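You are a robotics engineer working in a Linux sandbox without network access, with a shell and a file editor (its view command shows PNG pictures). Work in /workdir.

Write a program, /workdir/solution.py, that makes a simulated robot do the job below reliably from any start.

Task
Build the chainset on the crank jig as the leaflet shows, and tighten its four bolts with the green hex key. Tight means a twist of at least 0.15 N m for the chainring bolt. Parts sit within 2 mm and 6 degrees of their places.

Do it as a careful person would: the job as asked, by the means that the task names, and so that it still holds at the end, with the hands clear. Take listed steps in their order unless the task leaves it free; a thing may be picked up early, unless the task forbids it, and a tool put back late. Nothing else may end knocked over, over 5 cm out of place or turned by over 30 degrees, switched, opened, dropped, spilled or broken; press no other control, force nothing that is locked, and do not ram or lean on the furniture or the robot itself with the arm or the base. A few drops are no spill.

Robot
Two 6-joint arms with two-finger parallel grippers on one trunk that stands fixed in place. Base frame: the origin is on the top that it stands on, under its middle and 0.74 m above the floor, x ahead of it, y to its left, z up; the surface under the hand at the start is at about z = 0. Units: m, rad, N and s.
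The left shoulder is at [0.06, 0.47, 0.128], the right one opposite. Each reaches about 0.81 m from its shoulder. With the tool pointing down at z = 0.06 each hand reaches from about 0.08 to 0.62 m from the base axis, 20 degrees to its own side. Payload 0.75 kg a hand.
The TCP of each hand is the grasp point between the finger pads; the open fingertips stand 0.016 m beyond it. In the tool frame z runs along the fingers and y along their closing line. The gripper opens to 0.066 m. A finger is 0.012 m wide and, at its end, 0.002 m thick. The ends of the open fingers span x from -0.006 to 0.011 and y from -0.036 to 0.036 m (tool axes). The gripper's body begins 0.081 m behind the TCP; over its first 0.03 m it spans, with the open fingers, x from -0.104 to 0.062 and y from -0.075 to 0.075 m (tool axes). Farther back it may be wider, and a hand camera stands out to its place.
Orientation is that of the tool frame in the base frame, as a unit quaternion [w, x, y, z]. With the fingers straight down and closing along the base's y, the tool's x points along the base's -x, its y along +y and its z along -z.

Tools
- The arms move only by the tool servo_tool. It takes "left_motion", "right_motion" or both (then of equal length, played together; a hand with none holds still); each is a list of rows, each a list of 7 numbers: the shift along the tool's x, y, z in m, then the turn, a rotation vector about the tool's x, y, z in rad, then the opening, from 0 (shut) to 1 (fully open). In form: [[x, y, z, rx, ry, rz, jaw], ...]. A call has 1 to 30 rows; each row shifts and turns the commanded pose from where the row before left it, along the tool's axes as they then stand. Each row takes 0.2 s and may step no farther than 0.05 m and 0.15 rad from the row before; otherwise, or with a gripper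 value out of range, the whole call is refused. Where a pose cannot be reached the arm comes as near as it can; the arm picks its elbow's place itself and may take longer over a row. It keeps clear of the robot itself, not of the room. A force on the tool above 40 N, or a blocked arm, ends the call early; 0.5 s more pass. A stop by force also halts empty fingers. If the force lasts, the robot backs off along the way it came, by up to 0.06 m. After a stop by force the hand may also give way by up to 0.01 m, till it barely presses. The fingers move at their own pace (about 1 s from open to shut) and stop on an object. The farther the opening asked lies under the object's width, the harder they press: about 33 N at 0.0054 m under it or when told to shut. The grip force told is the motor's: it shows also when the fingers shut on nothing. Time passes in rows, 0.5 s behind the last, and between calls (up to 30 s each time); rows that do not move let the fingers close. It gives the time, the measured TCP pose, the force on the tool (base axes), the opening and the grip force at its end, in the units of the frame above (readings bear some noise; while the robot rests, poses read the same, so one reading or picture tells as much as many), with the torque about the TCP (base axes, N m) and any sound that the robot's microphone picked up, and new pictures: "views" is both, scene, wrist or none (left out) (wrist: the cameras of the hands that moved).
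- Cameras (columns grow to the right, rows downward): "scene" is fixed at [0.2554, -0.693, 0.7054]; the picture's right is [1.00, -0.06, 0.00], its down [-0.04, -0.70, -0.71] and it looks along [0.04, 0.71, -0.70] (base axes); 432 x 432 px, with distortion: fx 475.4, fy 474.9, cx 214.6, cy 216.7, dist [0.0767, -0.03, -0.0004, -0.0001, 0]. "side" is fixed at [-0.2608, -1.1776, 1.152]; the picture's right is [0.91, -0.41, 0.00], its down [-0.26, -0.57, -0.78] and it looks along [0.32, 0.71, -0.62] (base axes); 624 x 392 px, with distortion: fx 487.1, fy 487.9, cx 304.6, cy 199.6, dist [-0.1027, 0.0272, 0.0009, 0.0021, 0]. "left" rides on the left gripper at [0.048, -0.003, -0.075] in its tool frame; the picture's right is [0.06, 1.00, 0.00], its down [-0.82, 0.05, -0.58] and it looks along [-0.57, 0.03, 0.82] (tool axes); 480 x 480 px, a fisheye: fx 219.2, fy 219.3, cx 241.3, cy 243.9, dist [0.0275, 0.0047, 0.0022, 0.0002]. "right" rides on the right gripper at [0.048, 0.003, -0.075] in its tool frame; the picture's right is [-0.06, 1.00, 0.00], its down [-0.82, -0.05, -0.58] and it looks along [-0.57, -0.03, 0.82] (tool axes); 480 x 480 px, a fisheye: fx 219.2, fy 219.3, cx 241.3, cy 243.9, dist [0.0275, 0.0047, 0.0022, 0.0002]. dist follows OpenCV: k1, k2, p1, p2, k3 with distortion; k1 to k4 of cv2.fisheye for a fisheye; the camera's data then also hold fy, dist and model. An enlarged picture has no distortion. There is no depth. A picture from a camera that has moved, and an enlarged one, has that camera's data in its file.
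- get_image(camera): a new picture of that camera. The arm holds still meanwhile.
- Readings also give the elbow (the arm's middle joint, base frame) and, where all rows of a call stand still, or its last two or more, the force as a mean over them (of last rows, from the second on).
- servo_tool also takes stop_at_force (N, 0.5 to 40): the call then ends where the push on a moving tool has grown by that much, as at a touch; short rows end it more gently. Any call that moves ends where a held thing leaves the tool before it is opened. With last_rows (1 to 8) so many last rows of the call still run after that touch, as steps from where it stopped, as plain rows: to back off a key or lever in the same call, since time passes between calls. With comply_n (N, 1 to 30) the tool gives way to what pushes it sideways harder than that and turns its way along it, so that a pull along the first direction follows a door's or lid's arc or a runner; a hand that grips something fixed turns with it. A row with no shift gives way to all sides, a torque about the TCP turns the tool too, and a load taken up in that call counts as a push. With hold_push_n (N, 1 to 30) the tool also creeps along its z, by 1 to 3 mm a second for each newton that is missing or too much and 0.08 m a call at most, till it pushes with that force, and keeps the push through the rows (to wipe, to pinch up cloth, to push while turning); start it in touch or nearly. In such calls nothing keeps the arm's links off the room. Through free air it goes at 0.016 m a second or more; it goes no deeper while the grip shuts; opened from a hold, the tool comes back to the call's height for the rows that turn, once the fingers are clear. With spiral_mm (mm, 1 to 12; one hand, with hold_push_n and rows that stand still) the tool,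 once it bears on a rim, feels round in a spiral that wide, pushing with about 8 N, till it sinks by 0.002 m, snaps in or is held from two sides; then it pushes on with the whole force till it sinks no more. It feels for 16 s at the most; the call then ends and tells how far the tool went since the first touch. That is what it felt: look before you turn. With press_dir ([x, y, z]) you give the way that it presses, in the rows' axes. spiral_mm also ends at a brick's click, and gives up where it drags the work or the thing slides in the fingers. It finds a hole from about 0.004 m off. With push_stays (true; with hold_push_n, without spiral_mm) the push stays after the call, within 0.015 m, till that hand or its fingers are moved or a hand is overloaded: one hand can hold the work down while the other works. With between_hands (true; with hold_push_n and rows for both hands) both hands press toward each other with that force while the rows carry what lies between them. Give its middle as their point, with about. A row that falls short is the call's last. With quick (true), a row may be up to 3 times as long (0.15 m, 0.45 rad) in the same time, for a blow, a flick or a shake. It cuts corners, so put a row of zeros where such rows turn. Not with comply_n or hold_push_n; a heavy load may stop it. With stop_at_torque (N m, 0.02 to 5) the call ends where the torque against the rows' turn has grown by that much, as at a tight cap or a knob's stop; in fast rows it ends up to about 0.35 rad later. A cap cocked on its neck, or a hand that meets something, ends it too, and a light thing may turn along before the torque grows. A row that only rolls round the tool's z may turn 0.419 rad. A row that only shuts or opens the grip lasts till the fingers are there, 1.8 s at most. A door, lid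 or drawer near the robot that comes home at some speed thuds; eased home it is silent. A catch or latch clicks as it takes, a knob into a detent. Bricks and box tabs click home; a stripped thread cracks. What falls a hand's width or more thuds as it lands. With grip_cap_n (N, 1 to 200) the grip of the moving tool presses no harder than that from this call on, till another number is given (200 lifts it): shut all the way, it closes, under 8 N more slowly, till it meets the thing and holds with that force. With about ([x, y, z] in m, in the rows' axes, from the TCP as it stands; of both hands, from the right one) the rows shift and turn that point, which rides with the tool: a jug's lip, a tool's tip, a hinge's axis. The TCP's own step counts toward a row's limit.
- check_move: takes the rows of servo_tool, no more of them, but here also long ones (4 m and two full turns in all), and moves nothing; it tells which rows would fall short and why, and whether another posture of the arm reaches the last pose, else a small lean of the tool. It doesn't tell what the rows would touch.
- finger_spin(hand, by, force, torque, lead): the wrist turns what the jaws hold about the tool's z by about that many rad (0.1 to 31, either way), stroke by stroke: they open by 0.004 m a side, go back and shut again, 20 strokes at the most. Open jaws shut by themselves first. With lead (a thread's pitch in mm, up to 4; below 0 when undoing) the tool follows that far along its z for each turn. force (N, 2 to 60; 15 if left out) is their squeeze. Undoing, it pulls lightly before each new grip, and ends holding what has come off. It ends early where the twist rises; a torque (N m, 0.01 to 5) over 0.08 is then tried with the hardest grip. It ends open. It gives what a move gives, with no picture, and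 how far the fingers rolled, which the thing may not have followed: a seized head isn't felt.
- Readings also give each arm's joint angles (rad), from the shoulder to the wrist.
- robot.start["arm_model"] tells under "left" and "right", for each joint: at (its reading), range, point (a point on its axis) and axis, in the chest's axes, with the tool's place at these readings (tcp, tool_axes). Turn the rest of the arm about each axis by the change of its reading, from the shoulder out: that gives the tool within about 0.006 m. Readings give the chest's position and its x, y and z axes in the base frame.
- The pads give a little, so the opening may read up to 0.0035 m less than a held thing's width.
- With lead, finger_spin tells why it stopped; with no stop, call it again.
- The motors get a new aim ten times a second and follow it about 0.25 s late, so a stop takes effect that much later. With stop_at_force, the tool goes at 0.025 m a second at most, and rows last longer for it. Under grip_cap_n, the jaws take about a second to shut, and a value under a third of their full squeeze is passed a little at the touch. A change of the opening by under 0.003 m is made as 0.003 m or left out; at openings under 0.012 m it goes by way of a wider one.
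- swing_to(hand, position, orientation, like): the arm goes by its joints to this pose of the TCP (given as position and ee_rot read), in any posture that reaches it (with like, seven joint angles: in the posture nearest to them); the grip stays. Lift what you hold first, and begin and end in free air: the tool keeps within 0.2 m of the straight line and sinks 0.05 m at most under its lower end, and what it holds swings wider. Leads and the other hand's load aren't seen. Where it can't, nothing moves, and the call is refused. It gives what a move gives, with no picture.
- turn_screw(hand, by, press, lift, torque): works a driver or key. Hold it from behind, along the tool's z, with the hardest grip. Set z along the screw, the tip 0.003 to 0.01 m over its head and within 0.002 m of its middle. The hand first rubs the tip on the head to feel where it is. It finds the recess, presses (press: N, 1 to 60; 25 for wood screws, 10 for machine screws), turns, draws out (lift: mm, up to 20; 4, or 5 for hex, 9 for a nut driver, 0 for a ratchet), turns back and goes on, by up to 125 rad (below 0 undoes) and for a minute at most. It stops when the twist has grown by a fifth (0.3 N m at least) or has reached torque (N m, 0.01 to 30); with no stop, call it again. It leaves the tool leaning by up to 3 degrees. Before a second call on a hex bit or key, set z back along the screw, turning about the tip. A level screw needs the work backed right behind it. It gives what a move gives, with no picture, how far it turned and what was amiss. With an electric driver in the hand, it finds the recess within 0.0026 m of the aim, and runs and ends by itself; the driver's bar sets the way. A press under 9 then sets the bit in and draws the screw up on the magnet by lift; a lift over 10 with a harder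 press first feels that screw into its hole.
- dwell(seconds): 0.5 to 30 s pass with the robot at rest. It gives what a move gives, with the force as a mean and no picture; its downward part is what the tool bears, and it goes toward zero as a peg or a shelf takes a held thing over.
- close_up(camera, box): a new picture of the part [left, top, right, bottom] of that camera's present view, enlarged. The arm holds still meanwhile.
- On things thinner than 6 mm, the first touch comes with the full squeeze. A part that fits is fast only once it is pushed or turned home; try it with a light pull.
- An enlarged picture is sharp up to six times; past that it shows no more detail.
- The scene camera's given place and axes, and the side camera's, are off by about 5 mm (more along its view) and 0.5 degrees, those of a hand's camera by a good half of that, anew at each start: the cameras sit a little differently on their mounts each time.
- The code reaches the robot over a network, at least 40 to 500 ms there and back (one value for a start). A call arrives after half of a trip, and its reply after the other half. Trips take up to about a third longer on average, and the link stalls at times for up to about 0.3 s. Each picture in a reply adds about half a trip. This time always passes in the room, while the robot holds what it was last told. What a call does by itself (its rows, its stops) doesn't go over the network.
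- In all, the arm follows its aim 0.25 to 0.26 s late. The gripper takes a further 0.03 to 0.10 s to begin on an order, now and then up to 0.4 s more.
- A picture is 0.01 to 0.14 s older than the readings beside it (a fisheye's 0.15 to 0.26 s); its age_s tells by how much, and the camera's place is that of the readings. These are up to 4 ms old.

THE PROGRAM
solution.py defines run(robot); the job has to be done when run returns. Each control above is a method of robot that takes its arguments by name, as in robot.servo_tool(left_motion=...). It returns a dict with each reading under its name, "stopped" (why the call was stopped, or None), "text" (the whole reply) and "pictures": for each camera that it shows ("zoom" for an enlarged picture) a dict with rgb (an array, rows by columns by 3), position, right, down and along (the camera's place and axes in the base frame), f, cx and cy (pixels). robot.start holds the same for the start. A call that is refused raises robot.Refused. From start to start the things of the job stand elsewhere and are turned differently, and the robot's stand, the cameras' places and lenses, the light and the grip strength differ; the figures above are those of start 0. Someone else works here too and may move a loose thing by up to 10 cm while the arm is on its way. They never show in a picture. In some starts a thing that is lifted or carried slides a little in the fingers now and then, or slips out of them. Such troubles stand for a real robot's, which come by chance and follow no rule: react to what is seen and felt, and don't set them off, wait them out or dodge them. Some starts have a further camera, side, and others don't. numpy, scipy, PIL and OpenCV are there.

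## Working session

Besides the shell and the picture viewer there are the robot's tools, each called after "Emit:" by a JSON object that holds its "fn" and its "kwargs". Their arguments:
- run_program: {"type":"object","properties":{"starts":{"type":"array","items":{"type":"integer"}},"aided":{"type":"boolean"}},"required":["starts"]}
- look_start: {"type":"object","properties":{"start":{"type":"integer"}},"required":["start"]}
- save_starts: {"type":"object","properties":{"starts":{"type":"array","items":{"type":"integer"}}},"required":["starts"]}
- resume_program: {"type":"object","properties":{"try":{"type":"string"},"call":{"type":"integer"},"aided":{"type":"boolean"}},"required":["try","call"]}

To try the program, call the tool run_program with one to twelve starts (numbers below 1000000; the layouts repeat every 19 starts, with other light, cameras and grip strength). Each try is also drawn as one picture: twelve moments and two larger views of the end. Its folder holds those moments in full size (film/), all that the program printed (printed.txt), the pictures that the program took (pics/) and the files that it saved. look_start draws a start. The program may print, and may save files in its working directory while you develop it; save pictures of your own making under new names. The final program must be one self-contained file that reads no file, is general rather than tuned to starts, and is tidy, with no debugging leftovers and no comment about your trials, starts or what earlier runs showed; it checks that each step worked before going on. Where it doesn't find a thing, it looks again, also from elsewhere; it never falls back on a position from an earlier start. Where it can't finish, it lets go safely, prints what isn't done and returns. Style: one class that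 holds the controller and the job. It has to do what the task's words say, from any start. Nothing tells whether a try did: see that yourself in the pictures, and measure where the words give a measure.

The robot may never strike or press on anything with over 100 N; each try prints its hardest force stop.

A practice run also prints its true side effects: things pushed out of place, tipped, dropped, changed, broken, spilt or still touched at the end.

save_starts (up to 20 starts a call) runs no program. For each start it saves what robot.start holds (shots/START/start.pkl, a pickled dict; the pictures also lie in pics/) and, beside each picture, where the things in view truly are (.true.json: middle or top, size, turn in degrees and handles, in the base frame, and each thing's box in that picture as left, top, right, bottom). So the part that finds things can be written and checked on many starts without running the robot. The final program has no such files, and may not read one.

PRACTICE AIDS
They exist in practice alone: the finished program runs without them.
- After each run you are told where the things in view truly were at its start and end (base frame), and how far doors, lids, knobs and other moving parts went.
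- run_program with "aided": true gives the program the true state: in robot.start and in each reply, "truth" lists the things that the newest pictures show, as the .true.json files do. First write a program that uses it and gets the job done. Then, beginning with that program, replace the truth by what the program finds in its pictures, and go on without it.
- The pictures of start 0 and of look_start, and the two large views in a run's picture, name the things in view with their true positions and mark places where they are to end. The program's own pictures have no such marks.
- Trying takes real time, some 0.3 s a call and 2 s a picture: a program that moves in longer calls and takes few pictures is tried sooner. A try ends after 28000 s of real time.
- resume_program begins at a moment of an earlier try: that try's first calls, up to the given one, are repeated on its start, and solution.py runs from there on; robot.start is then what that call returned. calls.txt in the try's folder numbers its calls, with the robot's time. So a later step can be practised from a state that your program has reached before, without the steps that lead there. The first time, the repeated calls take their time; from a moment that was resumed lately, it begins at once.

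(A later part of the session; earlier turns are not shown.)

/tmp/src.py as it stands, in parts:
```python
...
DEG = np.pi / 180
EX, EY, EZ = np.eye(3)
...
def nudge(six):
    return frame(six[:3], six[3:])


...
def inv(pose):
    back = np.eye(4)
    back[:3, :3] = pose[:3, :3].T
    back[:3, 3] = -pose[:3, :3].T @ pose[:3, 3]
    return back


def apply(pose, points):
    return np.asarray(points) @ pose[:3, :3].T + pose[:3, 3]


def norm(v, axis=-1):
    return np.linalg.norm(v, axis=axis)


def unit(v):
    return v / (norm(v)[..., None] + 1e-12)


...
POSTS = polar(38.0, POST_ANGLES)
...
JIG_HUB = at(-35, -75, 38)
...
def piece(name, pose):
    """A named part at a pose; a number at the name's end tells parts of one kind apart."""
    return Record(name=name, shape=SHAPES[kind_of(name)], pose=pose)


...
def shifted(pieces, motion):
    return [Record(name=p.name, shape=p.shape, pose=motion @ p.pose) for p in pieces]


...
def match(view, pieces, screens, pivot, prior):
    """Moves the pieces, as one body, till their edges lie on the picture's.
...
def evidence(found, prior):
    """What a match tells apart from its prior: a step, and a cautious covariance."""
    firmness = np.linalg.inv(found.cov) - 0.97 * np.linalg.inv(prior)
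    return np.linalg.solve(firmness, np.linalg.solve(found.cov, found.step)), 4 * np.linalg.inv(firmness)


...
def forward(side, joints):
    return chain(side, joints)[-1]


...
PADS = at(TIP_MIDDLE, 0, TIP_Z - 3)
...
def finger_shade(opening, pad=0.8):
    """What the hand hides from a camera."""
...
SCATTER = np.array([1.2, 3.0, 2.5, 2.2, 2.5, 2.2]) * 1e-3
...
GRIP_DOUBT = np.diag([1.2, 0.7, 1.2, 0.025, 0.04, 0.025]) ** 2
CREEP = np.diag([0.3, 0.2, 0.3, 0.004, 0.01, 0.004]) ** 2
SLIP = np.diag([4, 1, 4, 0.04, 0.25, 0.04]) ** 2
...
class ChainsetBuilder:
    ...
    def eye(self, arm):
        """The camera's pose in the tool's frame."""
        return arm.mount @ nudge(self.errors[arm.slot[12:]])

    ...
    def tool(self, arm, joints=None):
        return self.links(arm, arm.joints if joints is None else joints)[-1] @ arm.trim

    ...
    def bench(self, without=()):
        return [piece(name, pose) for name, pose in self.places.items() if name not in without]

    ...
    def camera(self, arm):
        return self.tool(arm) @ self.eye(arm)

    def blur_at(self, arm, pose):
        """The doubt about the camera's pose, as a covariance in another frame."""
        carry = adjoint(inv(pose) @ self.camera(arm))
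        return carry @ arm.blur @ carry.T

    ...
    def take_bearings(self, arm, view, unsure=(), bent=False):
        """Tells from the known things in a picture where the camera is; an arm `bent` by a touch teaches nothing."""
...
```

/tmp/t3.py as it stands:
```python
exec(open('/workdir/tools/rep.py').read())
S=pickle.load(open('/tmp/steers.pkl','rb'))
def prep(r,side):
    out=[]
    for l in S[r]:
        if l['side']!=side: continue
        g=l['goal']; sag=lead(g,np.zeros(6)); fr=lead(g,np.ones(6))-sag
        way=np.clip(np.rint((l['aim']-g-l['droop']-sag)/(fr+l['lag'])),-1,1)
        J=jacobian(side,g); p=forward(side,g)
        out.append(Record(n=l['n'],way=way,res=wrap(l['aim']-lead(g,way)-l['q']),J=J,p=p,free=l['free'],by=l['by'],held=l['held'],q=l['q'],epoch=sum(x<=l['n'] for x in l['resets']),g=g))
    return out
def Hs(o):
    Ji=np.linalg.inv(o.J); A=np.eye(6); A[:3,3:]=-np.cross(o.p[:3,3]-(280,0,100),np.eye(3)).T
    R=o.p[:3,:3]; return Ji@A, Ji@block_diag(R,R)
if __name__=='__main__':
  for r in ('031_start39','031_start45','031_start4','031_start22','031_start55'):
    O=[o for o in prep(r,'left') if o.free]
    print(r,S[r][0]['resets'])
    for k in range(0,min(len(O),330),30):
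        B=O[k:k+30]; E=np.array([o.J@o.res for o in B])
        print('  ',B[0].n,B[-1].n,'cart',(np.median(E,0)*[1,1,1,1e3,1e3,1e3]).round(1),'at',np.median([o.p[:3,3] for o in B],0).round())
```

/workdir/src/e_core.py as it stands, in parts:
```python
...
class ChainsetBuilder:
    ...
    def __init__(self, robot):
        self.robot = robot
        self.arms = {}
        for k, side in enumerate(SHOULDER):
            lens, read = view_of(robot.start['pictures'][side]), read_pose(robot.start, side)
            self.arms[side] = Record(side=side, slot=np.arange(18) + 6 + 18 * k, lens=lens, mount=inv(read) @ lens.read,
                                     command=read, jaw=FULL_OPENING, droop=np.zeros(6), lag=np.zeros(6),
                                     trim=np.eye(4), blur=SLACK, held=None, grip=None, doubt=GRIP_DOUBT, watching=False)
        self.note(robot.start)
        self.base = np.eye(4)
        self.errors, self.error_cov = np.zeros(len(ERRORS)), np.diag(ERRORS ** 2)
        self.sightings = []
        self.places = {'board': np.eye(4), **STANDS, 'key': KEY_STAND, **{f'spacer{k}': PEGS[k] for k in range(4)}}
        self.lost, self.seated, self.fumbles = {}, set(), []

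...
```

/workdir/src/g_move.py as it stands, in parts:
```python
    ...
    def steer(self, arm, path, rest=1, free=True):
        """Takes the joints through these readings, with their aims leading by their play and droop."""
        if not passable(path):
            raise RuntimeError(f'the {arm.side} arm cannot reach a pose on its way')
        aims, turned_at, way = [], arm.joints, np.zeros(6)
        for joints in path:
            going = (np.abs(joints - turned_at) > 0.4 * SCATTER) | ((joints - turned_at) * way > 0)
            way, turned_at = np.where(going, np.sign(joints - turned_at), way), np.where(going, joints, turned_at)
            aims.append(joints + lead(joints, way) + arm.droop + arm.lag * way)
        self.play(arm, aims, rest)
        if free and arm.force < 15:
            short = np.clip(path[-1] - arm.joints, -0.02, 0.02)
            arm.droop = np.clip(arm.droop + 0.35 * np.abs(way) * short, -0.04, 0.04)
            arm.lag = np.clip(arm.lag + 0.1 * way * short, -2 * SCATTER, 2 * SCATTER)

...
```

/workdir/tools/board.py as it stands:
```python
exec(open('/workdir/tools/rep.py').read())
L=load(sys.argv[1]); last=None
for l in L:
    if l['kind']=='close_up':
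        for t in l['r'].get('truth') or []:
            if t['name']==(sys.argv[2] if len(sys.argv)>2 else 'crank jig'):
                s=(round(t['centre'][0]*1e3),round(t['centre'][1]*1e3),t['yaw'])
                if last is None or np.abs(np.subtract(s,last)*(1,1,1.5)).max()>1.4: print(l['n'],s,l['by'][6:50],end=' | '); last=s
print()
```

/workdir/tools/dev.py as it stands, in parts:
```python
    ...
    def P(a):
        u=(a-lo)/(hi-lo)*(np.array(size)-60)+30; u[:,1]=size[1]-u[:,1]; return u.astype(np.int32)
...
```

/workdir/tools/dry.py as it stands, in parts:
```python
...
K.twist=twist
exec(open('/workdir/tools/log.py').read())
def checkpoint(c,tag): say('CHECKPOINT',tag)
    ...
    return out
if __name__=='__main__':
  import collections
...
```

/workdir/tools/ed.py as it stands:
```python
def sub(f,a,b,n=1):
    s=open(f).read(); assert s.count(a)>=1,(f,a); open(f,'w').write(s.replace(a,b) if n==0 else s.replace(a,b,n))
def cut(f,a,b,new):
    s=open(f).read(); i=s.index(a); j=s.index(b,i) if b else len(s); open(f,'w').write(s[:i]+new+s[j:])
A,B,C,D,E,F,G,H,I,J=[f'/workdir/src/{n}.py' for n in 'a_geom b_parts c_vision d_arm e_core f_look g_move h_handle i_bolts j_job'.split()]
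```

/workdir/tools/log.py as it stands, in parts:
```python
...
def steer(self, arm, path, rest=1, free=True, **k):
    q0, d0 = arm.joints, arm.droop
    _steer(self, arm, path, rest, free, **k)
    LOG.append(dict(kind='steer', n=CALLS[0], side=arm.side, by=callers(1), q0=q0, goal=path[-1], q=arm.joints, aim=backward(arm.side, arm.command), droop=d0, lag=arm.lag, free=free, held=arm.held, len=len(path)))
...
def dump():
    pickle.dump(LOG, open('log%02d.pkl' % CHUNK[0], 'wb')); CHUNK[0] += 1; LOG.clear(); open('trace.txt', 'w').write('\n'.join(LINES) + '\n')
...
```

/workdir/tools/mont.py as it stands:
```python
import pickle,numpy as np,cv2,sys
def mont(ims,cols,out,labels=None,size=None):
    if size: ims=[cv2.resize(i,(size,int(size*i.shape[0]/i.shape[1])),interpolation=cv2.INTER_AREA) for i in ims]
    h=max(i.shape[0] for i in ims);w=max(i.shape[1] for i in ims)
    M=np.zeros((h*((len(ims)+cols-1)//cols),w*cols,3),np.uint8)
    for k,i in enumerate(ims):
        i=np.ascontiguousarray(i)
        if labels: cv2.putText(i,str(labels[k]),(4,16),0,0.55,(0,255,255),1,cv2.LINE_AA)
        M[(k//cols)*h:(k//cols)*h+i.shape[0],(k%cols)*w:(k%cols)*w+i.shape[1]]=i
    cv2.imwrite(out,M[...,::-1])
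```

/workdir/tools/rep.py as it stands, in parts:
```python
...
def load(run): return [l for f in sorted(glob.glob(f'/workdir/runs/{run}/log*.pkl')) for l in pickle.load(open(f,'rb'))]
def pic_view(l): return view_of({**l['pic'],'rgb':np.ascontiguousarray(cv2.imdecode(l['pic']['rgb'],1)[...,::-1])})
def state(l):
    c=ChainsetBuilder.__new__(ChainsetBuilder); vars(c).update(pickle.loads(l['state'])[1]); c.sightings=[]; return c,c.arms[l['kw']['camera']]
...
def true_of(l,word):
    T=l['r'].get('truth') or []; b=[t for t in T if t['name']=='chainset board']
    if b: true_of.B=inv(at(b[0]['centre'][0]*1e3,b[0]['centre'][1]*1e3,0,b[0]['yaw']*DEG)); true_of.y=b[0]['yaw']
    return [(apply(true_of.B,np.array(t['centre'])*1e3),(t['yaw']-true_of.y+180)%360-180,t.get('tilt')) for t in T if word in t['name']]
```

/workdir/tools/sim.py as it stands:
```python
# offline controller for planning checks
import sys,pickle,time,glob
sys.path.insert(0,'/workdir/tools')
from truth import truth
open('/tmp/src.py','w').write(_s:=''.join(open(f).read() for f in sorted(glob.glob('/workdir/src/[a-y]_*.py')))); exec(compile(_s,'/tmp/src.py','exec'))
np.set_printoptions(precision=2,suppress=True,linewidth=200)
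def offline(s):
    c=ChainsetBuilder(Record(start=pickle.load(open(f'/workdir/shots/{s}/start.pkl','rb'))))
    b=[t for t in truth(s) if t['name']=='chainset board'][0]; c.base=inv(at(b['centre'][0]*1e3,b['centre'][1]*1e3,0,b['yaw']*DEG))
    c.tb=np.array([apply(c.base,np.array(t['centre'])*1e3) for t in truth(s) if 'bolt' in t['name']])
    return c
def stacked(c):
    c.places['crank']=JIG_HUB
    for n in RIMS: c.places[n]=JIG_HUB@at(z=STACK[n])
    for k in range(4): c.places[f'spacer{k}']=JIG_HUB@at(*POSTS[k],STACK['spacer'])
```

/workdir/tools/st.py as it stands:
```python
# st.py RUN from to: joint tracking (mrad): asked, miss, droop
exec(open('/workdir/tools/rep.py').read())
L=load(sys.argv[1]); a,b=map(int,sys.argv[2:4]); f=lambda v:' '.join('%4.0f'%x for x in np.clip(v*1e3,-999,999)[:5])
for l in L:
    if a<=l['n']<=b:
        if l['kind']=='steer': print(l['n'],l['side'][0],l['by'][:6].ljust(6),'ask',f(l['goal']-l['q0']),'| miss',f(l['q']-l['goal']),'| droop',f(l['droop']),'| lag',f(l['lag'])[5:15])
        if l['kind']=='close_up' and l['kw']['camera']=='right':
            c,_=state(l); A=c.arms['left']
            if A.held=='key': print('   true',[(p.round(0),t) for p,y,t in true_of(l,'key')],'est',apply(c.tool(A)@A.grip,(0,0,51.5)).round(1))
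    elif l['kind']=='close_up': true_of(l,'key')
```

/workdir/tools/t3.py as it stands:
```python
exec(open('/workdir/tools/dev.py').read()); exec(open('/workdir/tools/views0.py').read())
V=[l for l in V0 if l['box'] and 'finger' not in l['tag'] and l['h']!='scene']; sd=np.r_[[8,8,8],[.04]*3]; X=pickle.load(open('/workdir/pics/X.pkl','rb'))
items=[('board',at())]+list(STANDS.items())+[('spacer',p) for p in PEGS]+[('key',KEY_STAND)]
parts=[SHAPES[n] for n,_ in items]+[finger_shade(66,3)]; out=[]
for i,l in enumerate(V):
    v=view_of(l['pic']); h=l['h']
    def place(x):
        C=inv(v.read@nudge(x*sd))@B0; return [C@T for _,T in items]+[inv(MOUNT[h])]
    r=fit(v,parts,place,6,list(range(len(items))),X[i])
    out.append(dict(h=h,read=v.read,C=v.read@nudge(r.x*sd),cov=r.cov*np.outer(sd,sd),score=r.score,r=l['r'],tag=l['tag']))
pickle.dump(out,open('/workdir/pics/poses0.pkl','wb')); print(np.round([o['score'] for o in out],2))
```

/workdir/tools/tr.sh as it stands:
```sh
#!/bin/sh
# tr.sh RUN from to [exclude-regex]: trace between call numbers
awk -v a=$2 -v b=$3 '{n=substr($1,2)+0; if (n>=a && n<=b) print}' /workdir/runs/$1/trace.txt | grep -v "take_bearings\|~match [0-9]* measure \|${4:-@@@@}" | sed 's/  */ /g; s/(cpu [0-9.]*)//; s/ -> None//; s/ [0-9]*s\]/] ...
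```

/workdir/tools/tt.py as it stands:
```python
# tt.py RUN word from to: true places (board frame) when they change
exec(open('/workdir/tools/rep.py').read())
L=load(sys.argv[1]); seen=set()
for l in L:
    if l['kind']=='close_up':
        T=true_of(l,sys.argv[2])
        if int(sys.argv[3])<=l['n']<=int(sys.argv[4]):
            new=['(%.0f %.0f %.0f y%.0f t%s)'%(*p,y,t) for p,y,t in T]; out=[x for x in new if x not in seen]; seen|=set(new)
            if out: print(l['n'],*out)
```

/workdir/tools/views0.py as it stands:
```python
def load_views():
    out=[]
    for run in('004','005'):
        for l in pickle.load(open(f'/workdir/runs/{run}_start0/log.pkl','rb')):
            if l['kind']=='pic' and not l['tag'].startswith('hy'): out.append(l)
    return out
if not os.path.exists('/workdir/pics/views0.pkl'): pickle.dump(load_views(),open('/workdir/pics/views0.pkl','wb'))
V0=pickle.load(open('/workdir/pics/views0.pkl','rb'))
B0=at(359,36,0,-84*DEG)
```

```bash
cd /workdir && ls runs/031_start39 | grep -v ck_ | head -20; sed -n '652,653p;727p' runs/031_start39/calls.txt | cut -c1-400; export OMP_NUM_THREADS=1; cat > /tmp/t4.py <<'EOF'
__name__='x'; exec(open('/tmp/t3.py').read())
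ALL=[prep(r,s) for r in S for s in ('left','right')]
for O in ALL:
    for o in O: o.H=Hs(o)[0]
def score(tag,f):
    E=[]
    for O in ALL:
        for o,e in zip(O,f(O)):
            if o.free: E.append((norm(o.J[:3]@e),o.by=='settle',o.held=='key',o.g[2]<.8))
    E=np.array(E); rms=lambda m:'%.2f/%.2f'%(np.sqrt(np.mean(np.minimum(E[m,0],8)**2)),np.percentile(E[m,0],95)); s=E[:,1]>0; k=E[:,2]>0
    print(tag,'settle',rms(s),'other',rms(~s),'keysettle',rms(s&k),'keyother',rms(~s&k),flush=True)
def joint(gain):
    def f(O):
        d=np.zeros(6)
        for o in O:
            e=o.res-d; yield e*np.abs(o.way)
            if o.free: d=np.clip(d+gain*np.abs(o.way)*np.clip(e,-.02,.02),-.04,.04)
    return f
def cart(gain,gj=0,leak=0):
    def f(O):
        x=np.zeros(6); ep=0; d=np.zeros(6)
        for o in O:
            e=o.res-o.H@x-d; yield e*np.abs(o.way)
            if o.free:
                s=np.abs(o.way)*np.clip(e,-.02,.02); x=x+gain*np.linalg.solve(o.H,s); d=d*(1-leak)+gj*s
    return f
def kal(q,sj,forget,n):
    def f(O):
        x=np.zeros(12); Pj=np.diag((sj*SCATTER)**2); Pc=np.diag(np.repeat([1,.003],3)**2); P=block_diag(.5*Pc,Pj); ep=0; last=O[0].g
        for o in O:
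            a=np.exp(-norm((o.g-last)[:5])/forget); last=o.g; Fm=np.diag(np.repeat([1,a],6)); x=Fm@x; P=Fm@P@Fm+block_diag(Pc*(q*q+9*(o.epoch>ep)),(1-a*a)*Pj); ep=o.epoch
            H=np.c_[o.H,np.eye(6)]; e=o.res-H@x; yield e*np.abs(o.way)
            if o.free:
                K=P@H.T@np.linalg.inv(H@P@H.T+np.diag((n*SCATTER*(1+3*(o.way==0)))**2)); x=x+K@np.clip(e,-.02,.02); P=P-K@H@P
    return f
score('joint.35',joint(.35)); score('joint.15',joint(.15))
for g in (.35,.2,.1): score('cart%.2f'%g,cart(g))
for a in ((.1,1,1,1),(.2,1,1,1),(.1,.01,1,1),(.15,.6,3,1)): score('kal%s'%(a,),kal(*a))
EOF
python3 /tmp/t4.py
```

```text
calls.txt
film
film.png
log00.pkl
log01.pkl
log02.pkl
log03.pkl
log04.pkl
log05.pkl
log06.pkl
pics
printed.txt
solution.py
trace.txt
652 1516.3 s servo_tool
653 1518.5 s servo_tool
727 1668.6 s servo_tool
joint.35 settle 1.88/3.71 other 2.61/5.55 keysettle 2.55/5.85 keyother 3.54/8.63
joint.15 settle 2.05/3.97 other 2.56/5.24 keysettle 2.73/6.03 keyother 3.43/7.87
cart0.35 settle 1.76/3.35 other 2.14/4.16 keysettle 2.16/4.43 keyother 2.40/4.60
cart0.20 settle 1.82/3.43 other 2.11/4.07 keysettle 2.21/4.33 keyother 2.36/4.39
cart0.10 settle 1.95/3.68 other 2.13/4.00 keysettle 2.37/4.72 keyother 2.40/4.30
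kal(0.1, 1, 1, 1) settle 1.79/3.40 other 2.03/3.82 keysettle 2.21/4.58 keyother 2.29/4.37
kal(0.2, 1, 1, 1) settle 1.80/3.47 other 2.06/3.88 keysettle 2.24/4.73 keyother 2.29/4.39
kal(0.1, 0.01, 1, 1) settle 1.87/3.55 other 2.10/3.91 keysettle 2.27/4.53 keyother 2.30/4.25
kal(0.15, 0.6, 3, 1) settle 1.81/3.49 other 2.06/3.89 keysettle 2.25/4.66 keyother 2.28/4.20<string>:8: RuntimeWarning: divide by zero encountered in divide
```

```bash
cd /workdir && export OMP_NUM_THREADS=1; cat > /tmp/e4.py <<'EOF'
exec(open('/workdir/tools/ed.py').read())
sub(G,"leading by their play and droop.","leading by their play and sag.\n\n        The robot's commanded pose drifts from the sum of the rows; where a free move ends tells by how much.\n        ")
sub(G," + arm.droop + arm.lag"," + arm.lag")
sub(G,"""            arm.droop = np.clip(arm.droop + 0.35 * np.abs(way) * short, -0.04, 0.04)
""","""            believed = forward(arm.side, aims[-1] - 0.3 * np.abs(way) * short)
            arm.command = believed @ inv(forward(arm.side, aims[-1])) @ arm.command
""")
sub(E," droop=np.zeros(6),","")
sub('/workdir/tools/log.py',"arm.joints, arm.droop","arm.joints, np.zeros(6)")
EOF
python3 /tmp/e4.py; python3 tools/st.py 031_start22 720 815 | grep -v 'slide\|travel' | cut -c1-78; tools/tr.sh 031_start22 720 815 | grep 'settle\|sink\|thread\|check_load.*True' | cut -c1-120
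```

```text
   true [(array([ -63., -100.,  158.]), 0)] est [ -61.5 -101.7  159.8]
   true [(array([ -63., -101.,  157.]), 0)] est [ -61.7 -101.2  157.8]
   true [(array([ -63., -102.,  152.]), 0)] est [ -61.6 -102.2  152.2]
   true [(array([ -63., -101.,  153.]), 0)] est [ -61.8 -101.   152.9]
   true [(array([ -59., -103.,  139.]), 0)] est [ -59.1 -102.6  140.2]
736 l settle ask   -2   10    0    0   -6 | miss   -0   -2    1   -0   -1 | dr
737 l sink   ask    0   20    0    0    0 | miss    0  -11    0   -0    1 | dr
738 l sink   ask    0   11    0    0    0 | miss    0   -9   -4   -0    4 | dr
739 l thread ask   -2  -10   31    3  -31 | miss   -1  -12    1   -4    3 | dr
   true [(array([ -58., -106.,  132.]), 0)] est [ -59.5 -104.8  137.1]
742 l thread ask   -2   16    6   11  -11 | miss   -4  -18   -2   -5    3 | dr
   true [(array([ -57., -107.,  131.]), 1)] est [ -57.8 -102.7  134. ]
   true [(array([ -56., -107.,  131.]), 0)] est [ -56.8 -107.1  130.3]
   true [(array([ -58., -107.,  139.]), 0)] est [ -58.2 -107.   138. ]
   true [(array([ -68., -101.,  157.]), 0)] est [ -65.7 -102.9  156.8]
   true [(array([ -67., -101.,  158.]), 0)] est [ -64.6 -102.3  157.9]
   true [(array([ -62., -101.,  156.]), 1)] est [ -61.6 -101.6  156.2]
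   true [(array([ -62., -100.,  152.]), 0)] est [ -61.3 -102.1  152.1]
   true [(array([ -62., -101.,  139.]), 1)] est [ -61.5 -102.8  140. ]
771 l settle ask    1    0   12    0  -16 | miss    0    0    0   -0   -0 | dr
772 l sink   ask    0   18    0    0    0 | miss   -0  -11    1    0   -1 | dr
773 l sink   ask    0   10    0    0    0 | miss   -0   -5    0    0    2 | dr
774 l thread ask   -1  -11   23    1  -25 | miss    0   -0    2   -2   -1 | dr
   true [(array([ -62., -102.,  127.]), 1)] est [ -61.8 -101.5  128.5]
   true [(array([ -62., -101.,  127.]), 1)] est [ -64.7 -101.9  128.4]
   true [(array([ -63., -101.,  136.]), 1)] est [ -66.3 -101.3  137.1]
   true [(array([ -71., -101.,  155.]), 0)] est [ -66.1 -103.   156.5]
   true [(array([ -69., -101.,  157.]), 1)] est [ -64.1 -102.   157.6]
   true [(array([ -63., -102.,  155.]), 1)] est [ -61.4 -100.7  155. ]
   true [(array([ -60., -100.,  149.]), 1)] est [ -59.7 -100.7  149. ]
   true [(array([ -58., -103.,  139.]), 0)] est [ -58.7 -102.6  139.4]
803 l settle ask    0    4    0    0   -1 | miss    0   -1    1   -1    1 | dr
804 l sink   ask    0   19    0    0    0 | miss   -1   -6    0    2   -2 | dr
805 l sink   ask    0    6    0    0    0 | miss    0   -6    0    0    0 | dr
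806 l thread ask   -4  -13   28    5  -27 | miss   -1   -5   -1   -3    5 | dr
   true [(array([ -59., -105.,  132.]), 0)] est [ -59.3 -104.6  134.1]
809 l thread ask   -5   16   -5   14    5 | miss   -2   -9   -5    0    6 | dr
   true [(array([ -59., -104.,  132.]), 1)] est [ -58.9 -104.1  133.8]
812 l thread ask    2   11    2   -0   -2 | miss   -3  -14    2   -0    2 | dr
   true [(array([ -60., -104.,  132.]), 1)] est [ -59.6 -104.4  133.8]
[735] >thread left <-61.9 -101.9 81.2 y-131 t4.1> 1.50 0.60
[736] settle left True 1 [ 0.46 -0.15 4.19]
[738] sink left 2 [0.89 0.28 4.93] F (-0.60 2.60 4.00)
[741] check_load left <-61.9 -101.9 81.2 y-131 t4.1> True -> <-62.1 -103.9 85.7 y-131 t3.2> 
[744] check_load left <-61.9 -101.9 81.2 y-131 t4.1> True -> <-58.8 -105.2 80.2 y-132 t2.7> 
[744] =thread False
[770] >thread left <-61.9 -101.9 81.4 y-132 t1.0> 1.50 0.60
[771] settle left True 1 [0.32 0.13 3.46]
[773] sink left 2 [0.43 0.35 1.88] F (0.60 0.60 0.70)
[776] check_load left <-61.9 -101.9 81.4 y-132 t1.0> True -> <-67.1 -100.2 77.2 y-133 t2.4> 
[776] =thread False
[802] >thread left <-61.9 -101.9 81.3 y-133 t4.0> 1.50 0.60
[803] settle left True 1 [-0.04 -0.33 3.75]
[805] sink left 2 [1.18 0.89 2.52] F (-0.70 1.60 1.80)
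[808] check_load left <-61.9 -101.9 81.3 y-133 t4.0> True -> <-61.1 -104.0 82.0 y-134 t2.9> 
[811] check_load left <-61.9 -101.9 81.3 y-133 t4.0> True -> <-61.5 -102.7 82.3 y-133 t3.5> 
[814] check_load left <-61.9 -101.9 81.3 y-133 t4.0> True -> <-61.5 -103.9 81.9 y-134 t2.7> 
[814] =thread False
```

```bash
cd /workdir && export OMP_NUM_THREADS=1; tools/tr.sh 031_start55 1249 1600 | grep 'thread\|grip right\|grip left\|hand_over\|MISHAP\|jaw.* 0 ' | cut -c1-90 | head -60; python3 tools/tt.py 031_start55 key 1249 1530 | tr '\n' ' '
```

```text
[1256] grip right key [ -2.43 7.28 98.74 -126.78 -124.68 6.67]
[1259] grip right key [-10.61 5.04 98.11 130.67 123.11 0.53]
[1262] grip right key [ 9.14 1.63 98.47 -121.59 -122.36 13.01]
[1265] grip right key [ -1.82 -5.4 94.94 -122.44 -131.56 0.81]
[1265] >thread left <-61.9 -101.9 80.9 y-109 t0.6> 1.50 0.60
[1275] grip right key [ -2.39 -6.62 96.1 -120.56 -132.56 -5.42]
[1279] grip right key [ -3.08 -6.26 97.02 -120.91 -133.13 -6.24]
[1282] grip right key [ -4.1 -6.12 97.93 121.97 130.28 7.15]
[1282] =thread False
[1299] grip right key [ -8.61 -0.08 96.36 121.48 129.3 4.27]
[1302] grip right key [-11.98 -0.49 95.75 122.93 129.12 2.08]
[1305] grip right key [ -3.74 -5.86 96.27 118.01 134.3 0.48]
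[1308] grip right key [ -4.42 -7.18 96.11 119.9 131.29 2.17]
[1308] >hand_over left
[1320] jaw right 0 -> 18.90 F 33.00
[1326] grip right key [ 28.61 -93.54 20.84 -78.15 54.04 54.01]
[1326] >hand_over right
[1328] grip right key [ 28.61 -93.52 20.84 -78.29 53.98 53.81]
[1338] jaw left 0 -> 14.90 F 33.30
[1343] grip left key [ 0.43 0.78 99.86 126.92 127.33 -0.21]
[1349] grip right key [ 2.34 5.11 99.05 -126.24 -126.25 5.02]
[1352] grip right key [ -7.43 2.94 97.8 127.24 125.69 1.36]
[1355] grip right key [-19.85 -0.75 95.67 122.02 123.25 12.44]
[1358] grip right key [ -2.4 -6.39 97.63 -123.92 -127.44 -2.8 ]
[1358] >thread left <-61.9 -101.9 80.9 y-106 t2.9> 1.50 0.60
[1368] grip right key [ -2.49 -6.52 98.6 -125.5 -126.97 -5.58]
[1371] grip right key [ -4.45 -6.05 98.89 125.03 126.7 4.73]
[1374] grip right key [ -2.36 -6.71 98.47 126.34 127.71 2.14]
[1374] =thread False
[1402] grip right key [ -2.32 -1.58 96.56 125.8 127.05 -0.85]
[1405] grip right key [ -6.55 -2.25 96.69 125.22 126.62 0.82]
[1408] grip right key [ -6.14 -4.64 98.59 125.7 127.32 1.76]
[1411] grip right key [ -5.75 -5.47 98.49 125.78 127.51 1.86]
[1411] >hand_over left
[1423] jaw right 0 -> 18.90 F 33.10
[1429] grip right key [ 28.91 -93.57 15.8 -73.85 61.74 61.67]
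[1429] >hand_over right
[1431] grip right key [ 28.92 -93.57 15.78 -73.91 61.69 61.58]
[1441] jaw left 0 -> 14.90 F 33.10
[1446] grip left key [ -0.16 -0.54 98.49 -127.54 -126.73 -0.68]
[1452] grip right key [ 1.3 6.44 96.55 -127.02 -124.97 6.95]
[1455] grip right key [ -9.94 3.81 96.49 128.51 123.77 1.75]
[1458] grip right key [-10.45 0.77 97.28 127.5 125.46 3.46]
[1461] grip right key [ -5.29 -6.84 95.86 -125.43 -127.51 -5.05]
[1461] >hand_over left
[1473] jaw right 0 -> 18.90 F 33.40
[1479] grip right key [ 29.64 -93.58 15.15 -73.71 61.85 61.74]
[1479] >hand_over right
[1481] grip right key [ 29.66 -93.6 15.11 -73.76 61.8 61.64]
[1496] jaw left 0 -> 14.90 F 33.30
[1501] grip left key [ 0.2 -0.13 99.45 -126.83 -127.18 0.28]
[1507] grip right key [ 2.55 7.81 97.2 -126.22 -124.84 9.31]
[1510] grip right key [ -9.28 5.14 97.03 129.05 123.6 -0.08]
[1513] grip right key [ -6.85 1.18 97.54 -127.94 -125.71 0.06]
[1516] grip right key [-25.14 -0.72 94. 120.76 121.78 13.75]
[1516] >hand_over left
[1523] MISHAP key is no longer where it was in hand_over
[1533] grip right key [ 2.08 6.55 96.62 -126.08 -124.1 10.03]
[1536] grip right key [ -7.69 3.74 96.61 129.75 123.53 0.26]
[1539] grip right key [ -7.66 2.05 99.04 130.52 123.54 1.02]
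1253 (-63 -103 157 y-180 t1) 1255 (-61 -104 157 y-180 t1) 1258 (-55 -106 155 y-94 t1) 1261 (-53 -99 150 y-13 t1) 1264 (-73 -99 137 y-14 t1) 1274 (-63 -110 130 y-14 t2) 1278 (-65 -106 131 y-12 t3) 1281 (-65 -105 131 y-12 t4) 1290 (-65 -106 131 y-1 t4) 1292 (-65 -105 141 y-1 t4) 1296 (-61 -95 156 y-180 t2) 1298 (-64 -96 156 y-180 t2) 1301 (-63 -110 153 y-94 t2) 1304 (-53 -107 148 y-14 t2) 1307 (-63 -107 136 y-14 t2) 1312 (-133 -3 147 y82 t0) 1317 (-133 -3 147 y82 t1) 1326 (-134 -2 145 y82 t1) 1328 (-101 -2 151 y74 t0) 1332 (-101 -2 150 y74 t0) 1346 (-62 -105 158 y-180 t1) 1348 (-62 -105 157 y-180 t1) 1351 (-57 -100 154 y-94 t1) 1354 (-55 -103 149 y-14 t1) 1357 (-43 -109 133 y-14 t1) 1367 (-61 -111 131 y-14 t0) 1368 (-61 -111 130 y-14 t0) 1370 (-63 -108 132 y-15 t1) 1373 (-64 -112 128 y-15 t4) 1382 (-64 -112 128 y-4 t3) 1384 (-65 -113 137 y-4 t3) 1393 (-64 -113 124 y7 t3) 1395 (-65 -114 133 y7 t3) 1399 (-66 -95 156 y-180 t0) 1401 (-64 -95 157 y-180 t0) 1404 (-64 -105 153 y-94 t1) 1407 (-57 -109 147 y-14 t1) 1410 (-58 -109 137 y-14 t1) 1415 (-135 2 147 y87 t1) 1429 (-135 1 147 y87 t1) 1431 (-142 0 147 y85 t1) 1449 (-62 -103 161 y-180 t1) 1451 (-62 -103 158 y-180 t1) 1454 (-54 -101 153 y-94 t1) 1457 (-54 -103 149 y-14 t1) 1460 (-53 -104 135 y-14 t1) 1465 (-134 3 150 y87 t3) 1479 (-134 3 148 y87 t3) 1481 (-144 -1 150 y85 t0) 1501 (-143 -1 149 y85 t0) 1504 (-63 -105 161 y179 t0) 1506 (-61 -104 159 y179 t0) 1509 (-51 -100 156 y-95 t1) 1512 (-52 -103 147 y-15 t0) 1515 (-58 -103 137 y-14 t0) 1520 (-97 64 149 y87 t13) 1530 (-89 -102 152 y-180 t1) 
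```

```bash
cd /workdir && export OMP_NUM_THREADS=1; python3 tools/board.py 031_start55 | head; awk '{n=substr($1,2)+0; if (n>=1250 && n<=1265) print}' runs/031_start55/trace.txt | grep 'match\|stand_by' | sed 's/  */ /g; s/^[^~s]*s\]//' | cut -c1-120;  awk '{n=substr($1,2)+0; if (n>=722 && n<=744) print}' runs/031_start22/trace.txt | grep 'match.*take_b\|stand_by' | sed 's/  */ /g; s/^[^~s]*s\]//' | cut -c1-120; python3 tools/ov.py 031_start55 1255 1256 1258 1259 1264 1265
```

```text
4 (282, -24, -96.0) get_ready<build<body<run<<module> | 255 (284, -24, -96.0) look_at<check_place<pinch<take<advance | 268 (287, -21, -96.0) look_at<check_place<pinch<take<advance | 
 stand_by right True [157.56 -43.28 122.68]
 ~match 1253 take_bearings 12 score 0.07 n 1396 strain 2.86 [ 0.8 0.28 -0.3 -0.26 0.58 0.17]
 ~match 1253 measure bolt2 score 0.19 n 159 strain 4.04 [-1.81 -3.96 -0.36 -1.35 0.67 0.56]
 ~match 1255 measure_handle key score 0.62 n 60 strain 1.21 [-0.62 -0.14 0.28 -1.24 4.42 0.55]
 ~match 1255 take_bearings 13 score 0.63 n 1221 strain 3.75 [ 1.74 -0.81 -1.26 0.25 -0. -0.54]
 ~match 1256 take_bearings 13 score 0.11 n 1093 strain 4.02 [-0.11 1.51 -1.23 -0.18 0.75 0.02]
 ~match 1256 measure_grip key score 0.91 n 147 strain 5.80 [-4.59 8.24 2.25 -0.81 3.05 0.88]
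 ~match 1256 measure_grip key score 0.91 n 148 strain 4.72 [-7.47 7.36 2.38 -1.43 5.15 0.47]
 ~match 1258 measure_handle key score 0.40 n 44 strain 4.39 [ 2.92 -2.79 -0.22 -5.6 -4.4 0.73]
 ~match 1258 take_bearings 13 score 0.48 n 1234 strain 1.10 [ 0.52 0.2 0.23 -0.19 -0. 0.06]
 ~match 1259 take_bearings 13 score 0.13 n 1014 strain 6.13 [ 2.57 -2.42 -0.68 -0.64 -0.05 0.8 ]
 ~match 1259 measure_grip key score 0.87 n 147 strain 3.06 [-0.93 -3.13 4.08 1.79 -5.11 -3.6 ]
 ~match 1259 measure_grip key score 0.87 n 147 strain 2.56 [-0.78 -3.67 4.09 1.45 -5.2 -3.47]
 ~match 1261 measure_handle key score 0.70 n 66 strain 5.40 [ 9.64 -3.81 -0.58 -0.14 0.95 2.94]
 ~match 1261 take_bearings 13 score 0.57 n 1610 strain 1.82 [-0.46 0.97 0.81 -0.05 -0.05 0.02]
 ~match 1262 take_bearings 13 score 0.12 n 1177 strain 6.03 [ 2.77 -2.28 -0.35 -0.63 -0.02 0.74]
 ~match 1262 measure_grip key score 0.41 n 143 strain 6.25 [ 4.84 -5.7 -4.58 -0.46 6.59 3.96]
 ~match 1262 measure_grip key score 0.46 n 141 strain 4.17 [ 1.15 -6.11 -6.78 -0.84 12.57 3.59]
 ~match 1264 measure_handle key score 0.70 n 58 strain 3.06 [ 7.29 0.43 -0.17 0.34 -8.99 -0.57]
 ~match 1264 take_bearings 13 score 0.56 n 1949 strain 0.34 [-0.04 0.05 0.16 0.06 -0. 0.03]
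 ~match 1265 take_bearings 13 score 0.08 n 1188 strain 3.50 [ 0.37 1.28 0.12 -0.52 0.46 0.37]
 ~match 1265 measure_grip key score 0.40 n 140 strain 1.73 [ 0.82 -1.91 -2.57 0.37 -3.98 -1.65]
 ~match 1265 measure_grip key score 0.75 n 134 strain 4.86 [ 5.39 -7.52 -3.27 1.41 -10.55 3.9 ]
 stand_by right True [156.75 -55.09 124.7 ]
 ~match 723 take_bearings 12 score 0.46 n 1495 strain 1.63 [ 0.45 -0.61 0.71 -0.06 0.02 0.2 ]
 ~match 725 take_bearings 13 score 0.62 n 1438 strain 1.05 [-0.27 0.51 -0.12 0.02 -0.16 0.01]
 ~match 726 take_bearings 13 score 0.46 n 1299 strain 0.56 [ 0. 0.02 -0.15 0.05 -0.06 0.1 ]
 ~match 728 take_bearings 13 score 0.57 n 1199 strain 0.72 [-0.22 -0.05 -0.28 0.1 0.09 0.03]
 ~match 729 take_bearings 13 score 0.46 n 1359 strain 0.33 [ 0.18 -0.07 0.09 0.02 -0.03 0.01]
 ~match 731 take_bearings 13 score 0.60 n 1648 strain 2.30 [ 1.21 -0.7 -0.24 -0.32 -0.13 -0.04]
 ~match 732 take_bearings 13 score 0.46 n 1409 strain 0.36 [-0.16 0.02 -0.2 -0.01 0.02 -0.01]
 ~match 734 take_bearings 13 score 0.59 n 1544 strain 0.75 [ 0.31 -0.4 0.13 -0.03 -0.06 -0.04]
 ~match 735 take_bearings 13 score 0.44 n 1450 strain 0.61 [ 0.09 0.21 0.27 0.05 0.03 -0.07]
 ~match 740 take_bearings 13 score 0.59 n 1468 strain 0.65 [ 0.6 -0.63 0.17 -0.12 -0.14 -0.05]
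 ~match 741 take_bearings 13 score 0.44 n 1376 strain 1.74 [-0.82 -0.08 0.2 -0.18 0.25 -0.15]
 ~match 743 take_bearings 13 score 0.59 n 1401 strain 7.71 [ 8.71 -4.25 -0.46 -1. -2.02 -1.35]
 ~match 744 take_bearings 13 score 0.42 n 1411 strain 11.22 [-4.84 -1.43 2.96 -1.05 1.58 -0.89]
```

View /workdir/pics/ov.png

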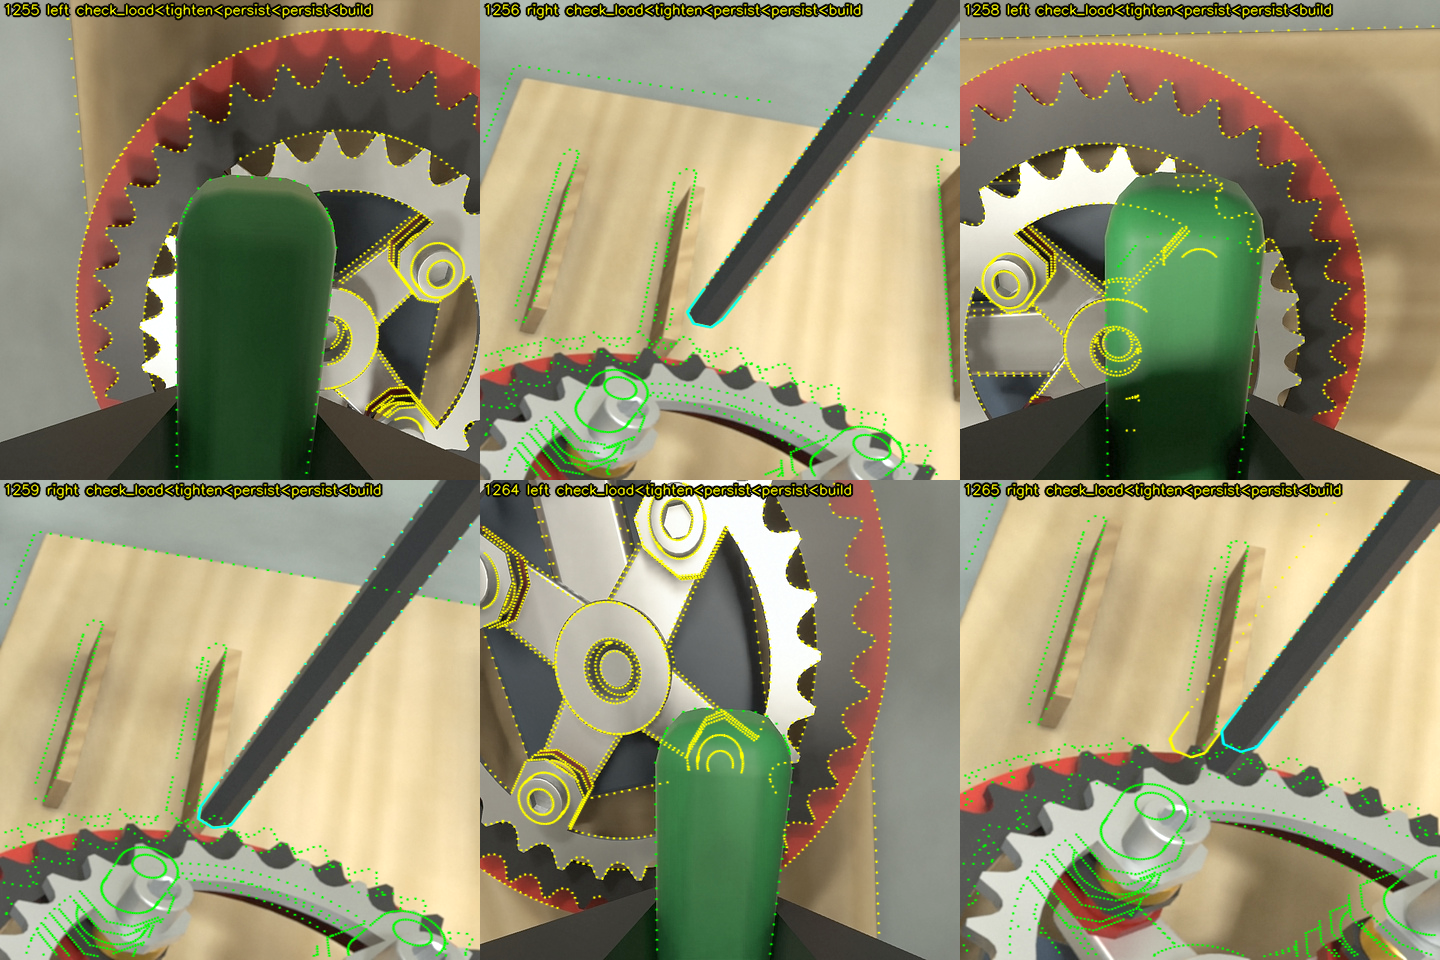

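```bash
cd /workdir && export OMP_NUM_THREADS=1; for r in 025 026 029 031; do echo $r $(for d in runs/${r}_*; do sed -n '/CHECKPOINT.*tightening/,/CHECKPOINT.*putting/p' $d/trace.txt | grep -o '=thread .' | cut -c9 | tr -d '\n'; echo -n ' '; done); done
cat > /tmp/k3.py <<'EOF'
exec(open('/workdir/tools/rep.py').read())
for r in sys.argv[1:]:
    L=load(r); out=[]; own=None
    for l in L:
        if l['kind']!='close_up': continue
        T=true_of(l,'key')
        if 'check_load' in l['by'] and 'tighten' in l['by'] and 'hand_over' not in l['by'] and 'take' not in l['by']:
            if l['kw']['camera']=='left': own=l; To=T
            elif own is not None and own['n']==l['n']-1: out.append(dict(l=l,own=own,true=(T or To)[0]))
    pickle.dump(out[:70],open(f'/tmp/key_{r}.pkl','wb')); print(r,len(out))
EOF
python3 /tmp/k3.py 031_start4 031_start22 031_start39 031_start40 031_start45 031_start55
cat > /tmp/b1.py <<'EOF'
import glob,re,collections
for r in ('025','026','029','031'):
    o=[]
    for f in sorted(glob.glob(f'/workdir/runs/{r}_*/trace.txt')):
        m=[(int(a),float(s),int(n)) for a,s,n in re.findall(r'~match (\d+) take_bearings \S+ score ([\d.]+) n (\d+)',open(f).read())]
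        bad=[a for a,s,n in m if s<.3 and n>=40]
        if bad: o.append('%s:%d%s'%(f.split('/')[-2][9:],len(bad),bad[:3]))
    print(r,*o)
EOF
python3 /tmp/b1.py
```

```text
025 TFTTTFFTT TFTTTFTFTT TTTTTTFTTT FTTFTTTTTTTT TTFTFTT
026 TTTT FFTFFTTTTFT TFTTTT TTTTT TTTTT TTTTTTT TTTTTT FTFTTTTT
029 TTTTTTT TTFTTT TTTTTFFFFFFFT TFTTTTTTTTTTTTFTTFFFFFFFFF TTTFT TTTTTTT TTTFT TTTTTTT TFTTTTTT TTFF
031 TTFFFFTTFTTT TFFFFFFFFFFFFFFFTTTTFFFFFTTT TTTTT TFTTTTTTT FTTTFFFFFTTT TFF
031_start4 27
031_start22 69
031_start39 160
031_start40 49
031_start45 73
031_start55 71
025 5:1[1032] 7:8[62, 778, 781] 8:2[819, 1029]
026 0:2[55, 895] 1:3[486, 489, 657] 11:13[135, 137, 143] 13:1[53] 2:1[53]
029 10:2[321, 331] 19:1[1021] 22:285[736, 738, 739] 27:10[140, 142, 148] 28:1[21] 4:37[803, 807, 809]
031 14:2[229, 231] 40:1[513] 43:5[329, 331, 344] 45:1[712] 49:1[210] 51:3[245, 372, 374] 55:163[199, 268, 270]
```

```bash
cd /workdir && export OMP_NUM_THREADS=1; cat > /tmp/k4.py <<'EOF'
exec(open('/workdir/tools/rep.py').read())
K=ChainsetBuilder; K.learn=lambda *a:None
# precompute: states with bearings taken
def seq(run):
    out=[]
    for o in pickle.load(open(f'/tmp/key_{run}.pkl','rb'))[:44]:
        c0,_=state(o['own']); c,R=state(o['l']); v=pic_view(o['l']); t=R.trim; c.take_bearings(R,v)
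        out.append(Record(c0=c0,c=c,v=v,v0=pic_view(o['own']),true=o['true'],n=o['l']['n'],bent='thread' in o['l']['by'],ok=R.trim is not t,trim=c.arms['left'].trim,logged=c0.arms['left'].grip))
    return out
def replay(Q,handle,watch):
    rows=[]; grip=None; last=None
    for o in Q:
        A0,A=o.c0.arms['left'],o.c.arms['left']
        if grip is None or o.n-last.n>45: grip=o.logged
        if last is None or (last.bent and not o.bent) or o.n-last.n>45: doubt=np.diag([1.5,1,2.5,.03,.05,.01])**2; k=0
        A0.grip,A0.doubt=grip,doubt; handle(o.c0,A0,o.v0)
        A.grip,A.doubt,A.trim=A0.grip,A0.doubt,o.trim; watch(o.c,A,o.c.arms['right'],o.v); grip,doubt=A.grip,A.doubt
        p=o.c.tool(A)@grip; post=min(apply(JIG_HUB,np.c_[POSTS,np.zeros(4)]),key=lambda q:norm(q[:2]-p[:2,3]))
        rows.append(np.r_[k,o.ok,apply(p,(0,0,51.5))-o.true[0],(p[:2,3]-post[:2]),o.true[0][2],norm(o.true[0][:2]-post[:2]),np.arccos(p[2,2])/DEG-o.true[2]]); k+=1; last=o
    return np.array(rows)
RUNS=[f[9:-4] for f in sorted(glob.glob('/tmp/key_*.pkl')) if not any(x in f for x in ('029_start22','029_start4','031_start55'))]
def report(tag,R):
    R=np.vstack(R); R=R[R[:,1]>0]; a=R[R[:,0]==3]; b=R[(R[:,0]>3)&(R[:,7]<129.3)&(R[:,8]<3.5)]; pc=lambda v:np.percentile(v,[50,80,95,99]).round(1)
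    print(tag,'aim',len(a),'mid',pc(norm(a[:,2:4])),'z',np.percentile(a[:,4],[2,16,50,84,98]).round(1),'tilt',pc(np.abs(a[:,9])),'| in',len(b),'tip',pc(norm(b[:,5:7])),'z',np.percentile(b[:,4],[2,16,50,84,98]).round(1),flush=True)
def compare(V):
    out={k:[] for k in V}
    for r in RUNS:
        Q=seq(r)
        for k,v in V.items(): out[k].append(replay(Q,*v))
    for k in V: report(k,out[k])
    return out
def lateral(zgain=.3,slipmax=4,widen=.6):
    def f(self,arm,viewer,view):
        back, pads = inv(self.camera(viewer)), self.tool(arm) @ PADS
        screens = shifted(self.bench() + shifted([finger_shade(arm.opening + 2.5)], self.tool(arm)), back)
        own,other=(self.blur_at(e,pads) for e in (arm,viewer)); doubt=arm.doubt+CREEP
        ray=inv(back@pads)[:3,3]; fuzz = block_diag(np.outer(ray, ray), 6 * (np.eye(3) - np.outer(unit(ray), unit(ray)))) * .012 ** 2
        trials=[]
        for w in (0,widen):
            prior=doubt+own+other+.5*GRIP_DOUBT+w*SLIP+.05*fuzz
            found=match(view,[piece('key',back@self.tool(arm)@arm.grip)],screens,back@pads,prior); trials.append((found.score-.05*w,*evidence(found,prior)))
        score,step,noise=max(trials,key=lambda t:t[0])
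        if score<.31: return
        flat=unit(ray*(1,1,0)); side=np.cross(EZ,flat)
        noise=noise+fuzz+own+other+block_diag(1e3*(np.eye(3)-np.outer(side,side)),np.outer(side,side))
        doubt = doubt + SLIP * np.clip(step @ np.linalg.solve(doubt + noise, step) / 14 - 1, 0, slipmax)
        pull=np.linalg.solve(doubt+noise,step)
        arm.grip = PADS @ nudge(doubt @ pull) @ inv(PADS) @ arm.grip
        arm.trim = arm.trim @ PADS @ nudge(own @ pull) @ inv(PADS)
        arm.doubt = doubt - doubt @ np.linalg.solve(doubt + noise, doubt)
    return f
if __name__=='__main__':
    if sys.argv[1]=='0': compare({'now':(K.measure_handle,K.measure_grip)})
    else: compare({'lat':(K.measure_handle,lateral())})
EOF
time (python3 /tmp/k4.py 0 & python3 /tmp/k4.py 1; wait)
```

```text
now aim 171 mid [0.9 1.3 2.1 2.5] z [-0.7 -0.2  0.3  0.9  1.8] tilt [0.4 0.7 1.  2.2] | in 157 tip [0.7 1.3 2.4 7.8] z [-1.1 -0.6  0.1  0.8  1.5]
lat aim 171 mid [0.9 1.3 2.  2.7] z [-1.3 -0.9 -0.1  0.5  1.6] tilt [0.4 0.6 0.9 1.5] | in 157 tip [0.5 1.  1.9 4.3] z [-1.4 -0.9 -0.2  0.5  1.3]
real	7m17.703s
user	14m19.031s
sys	0m3.681s
```

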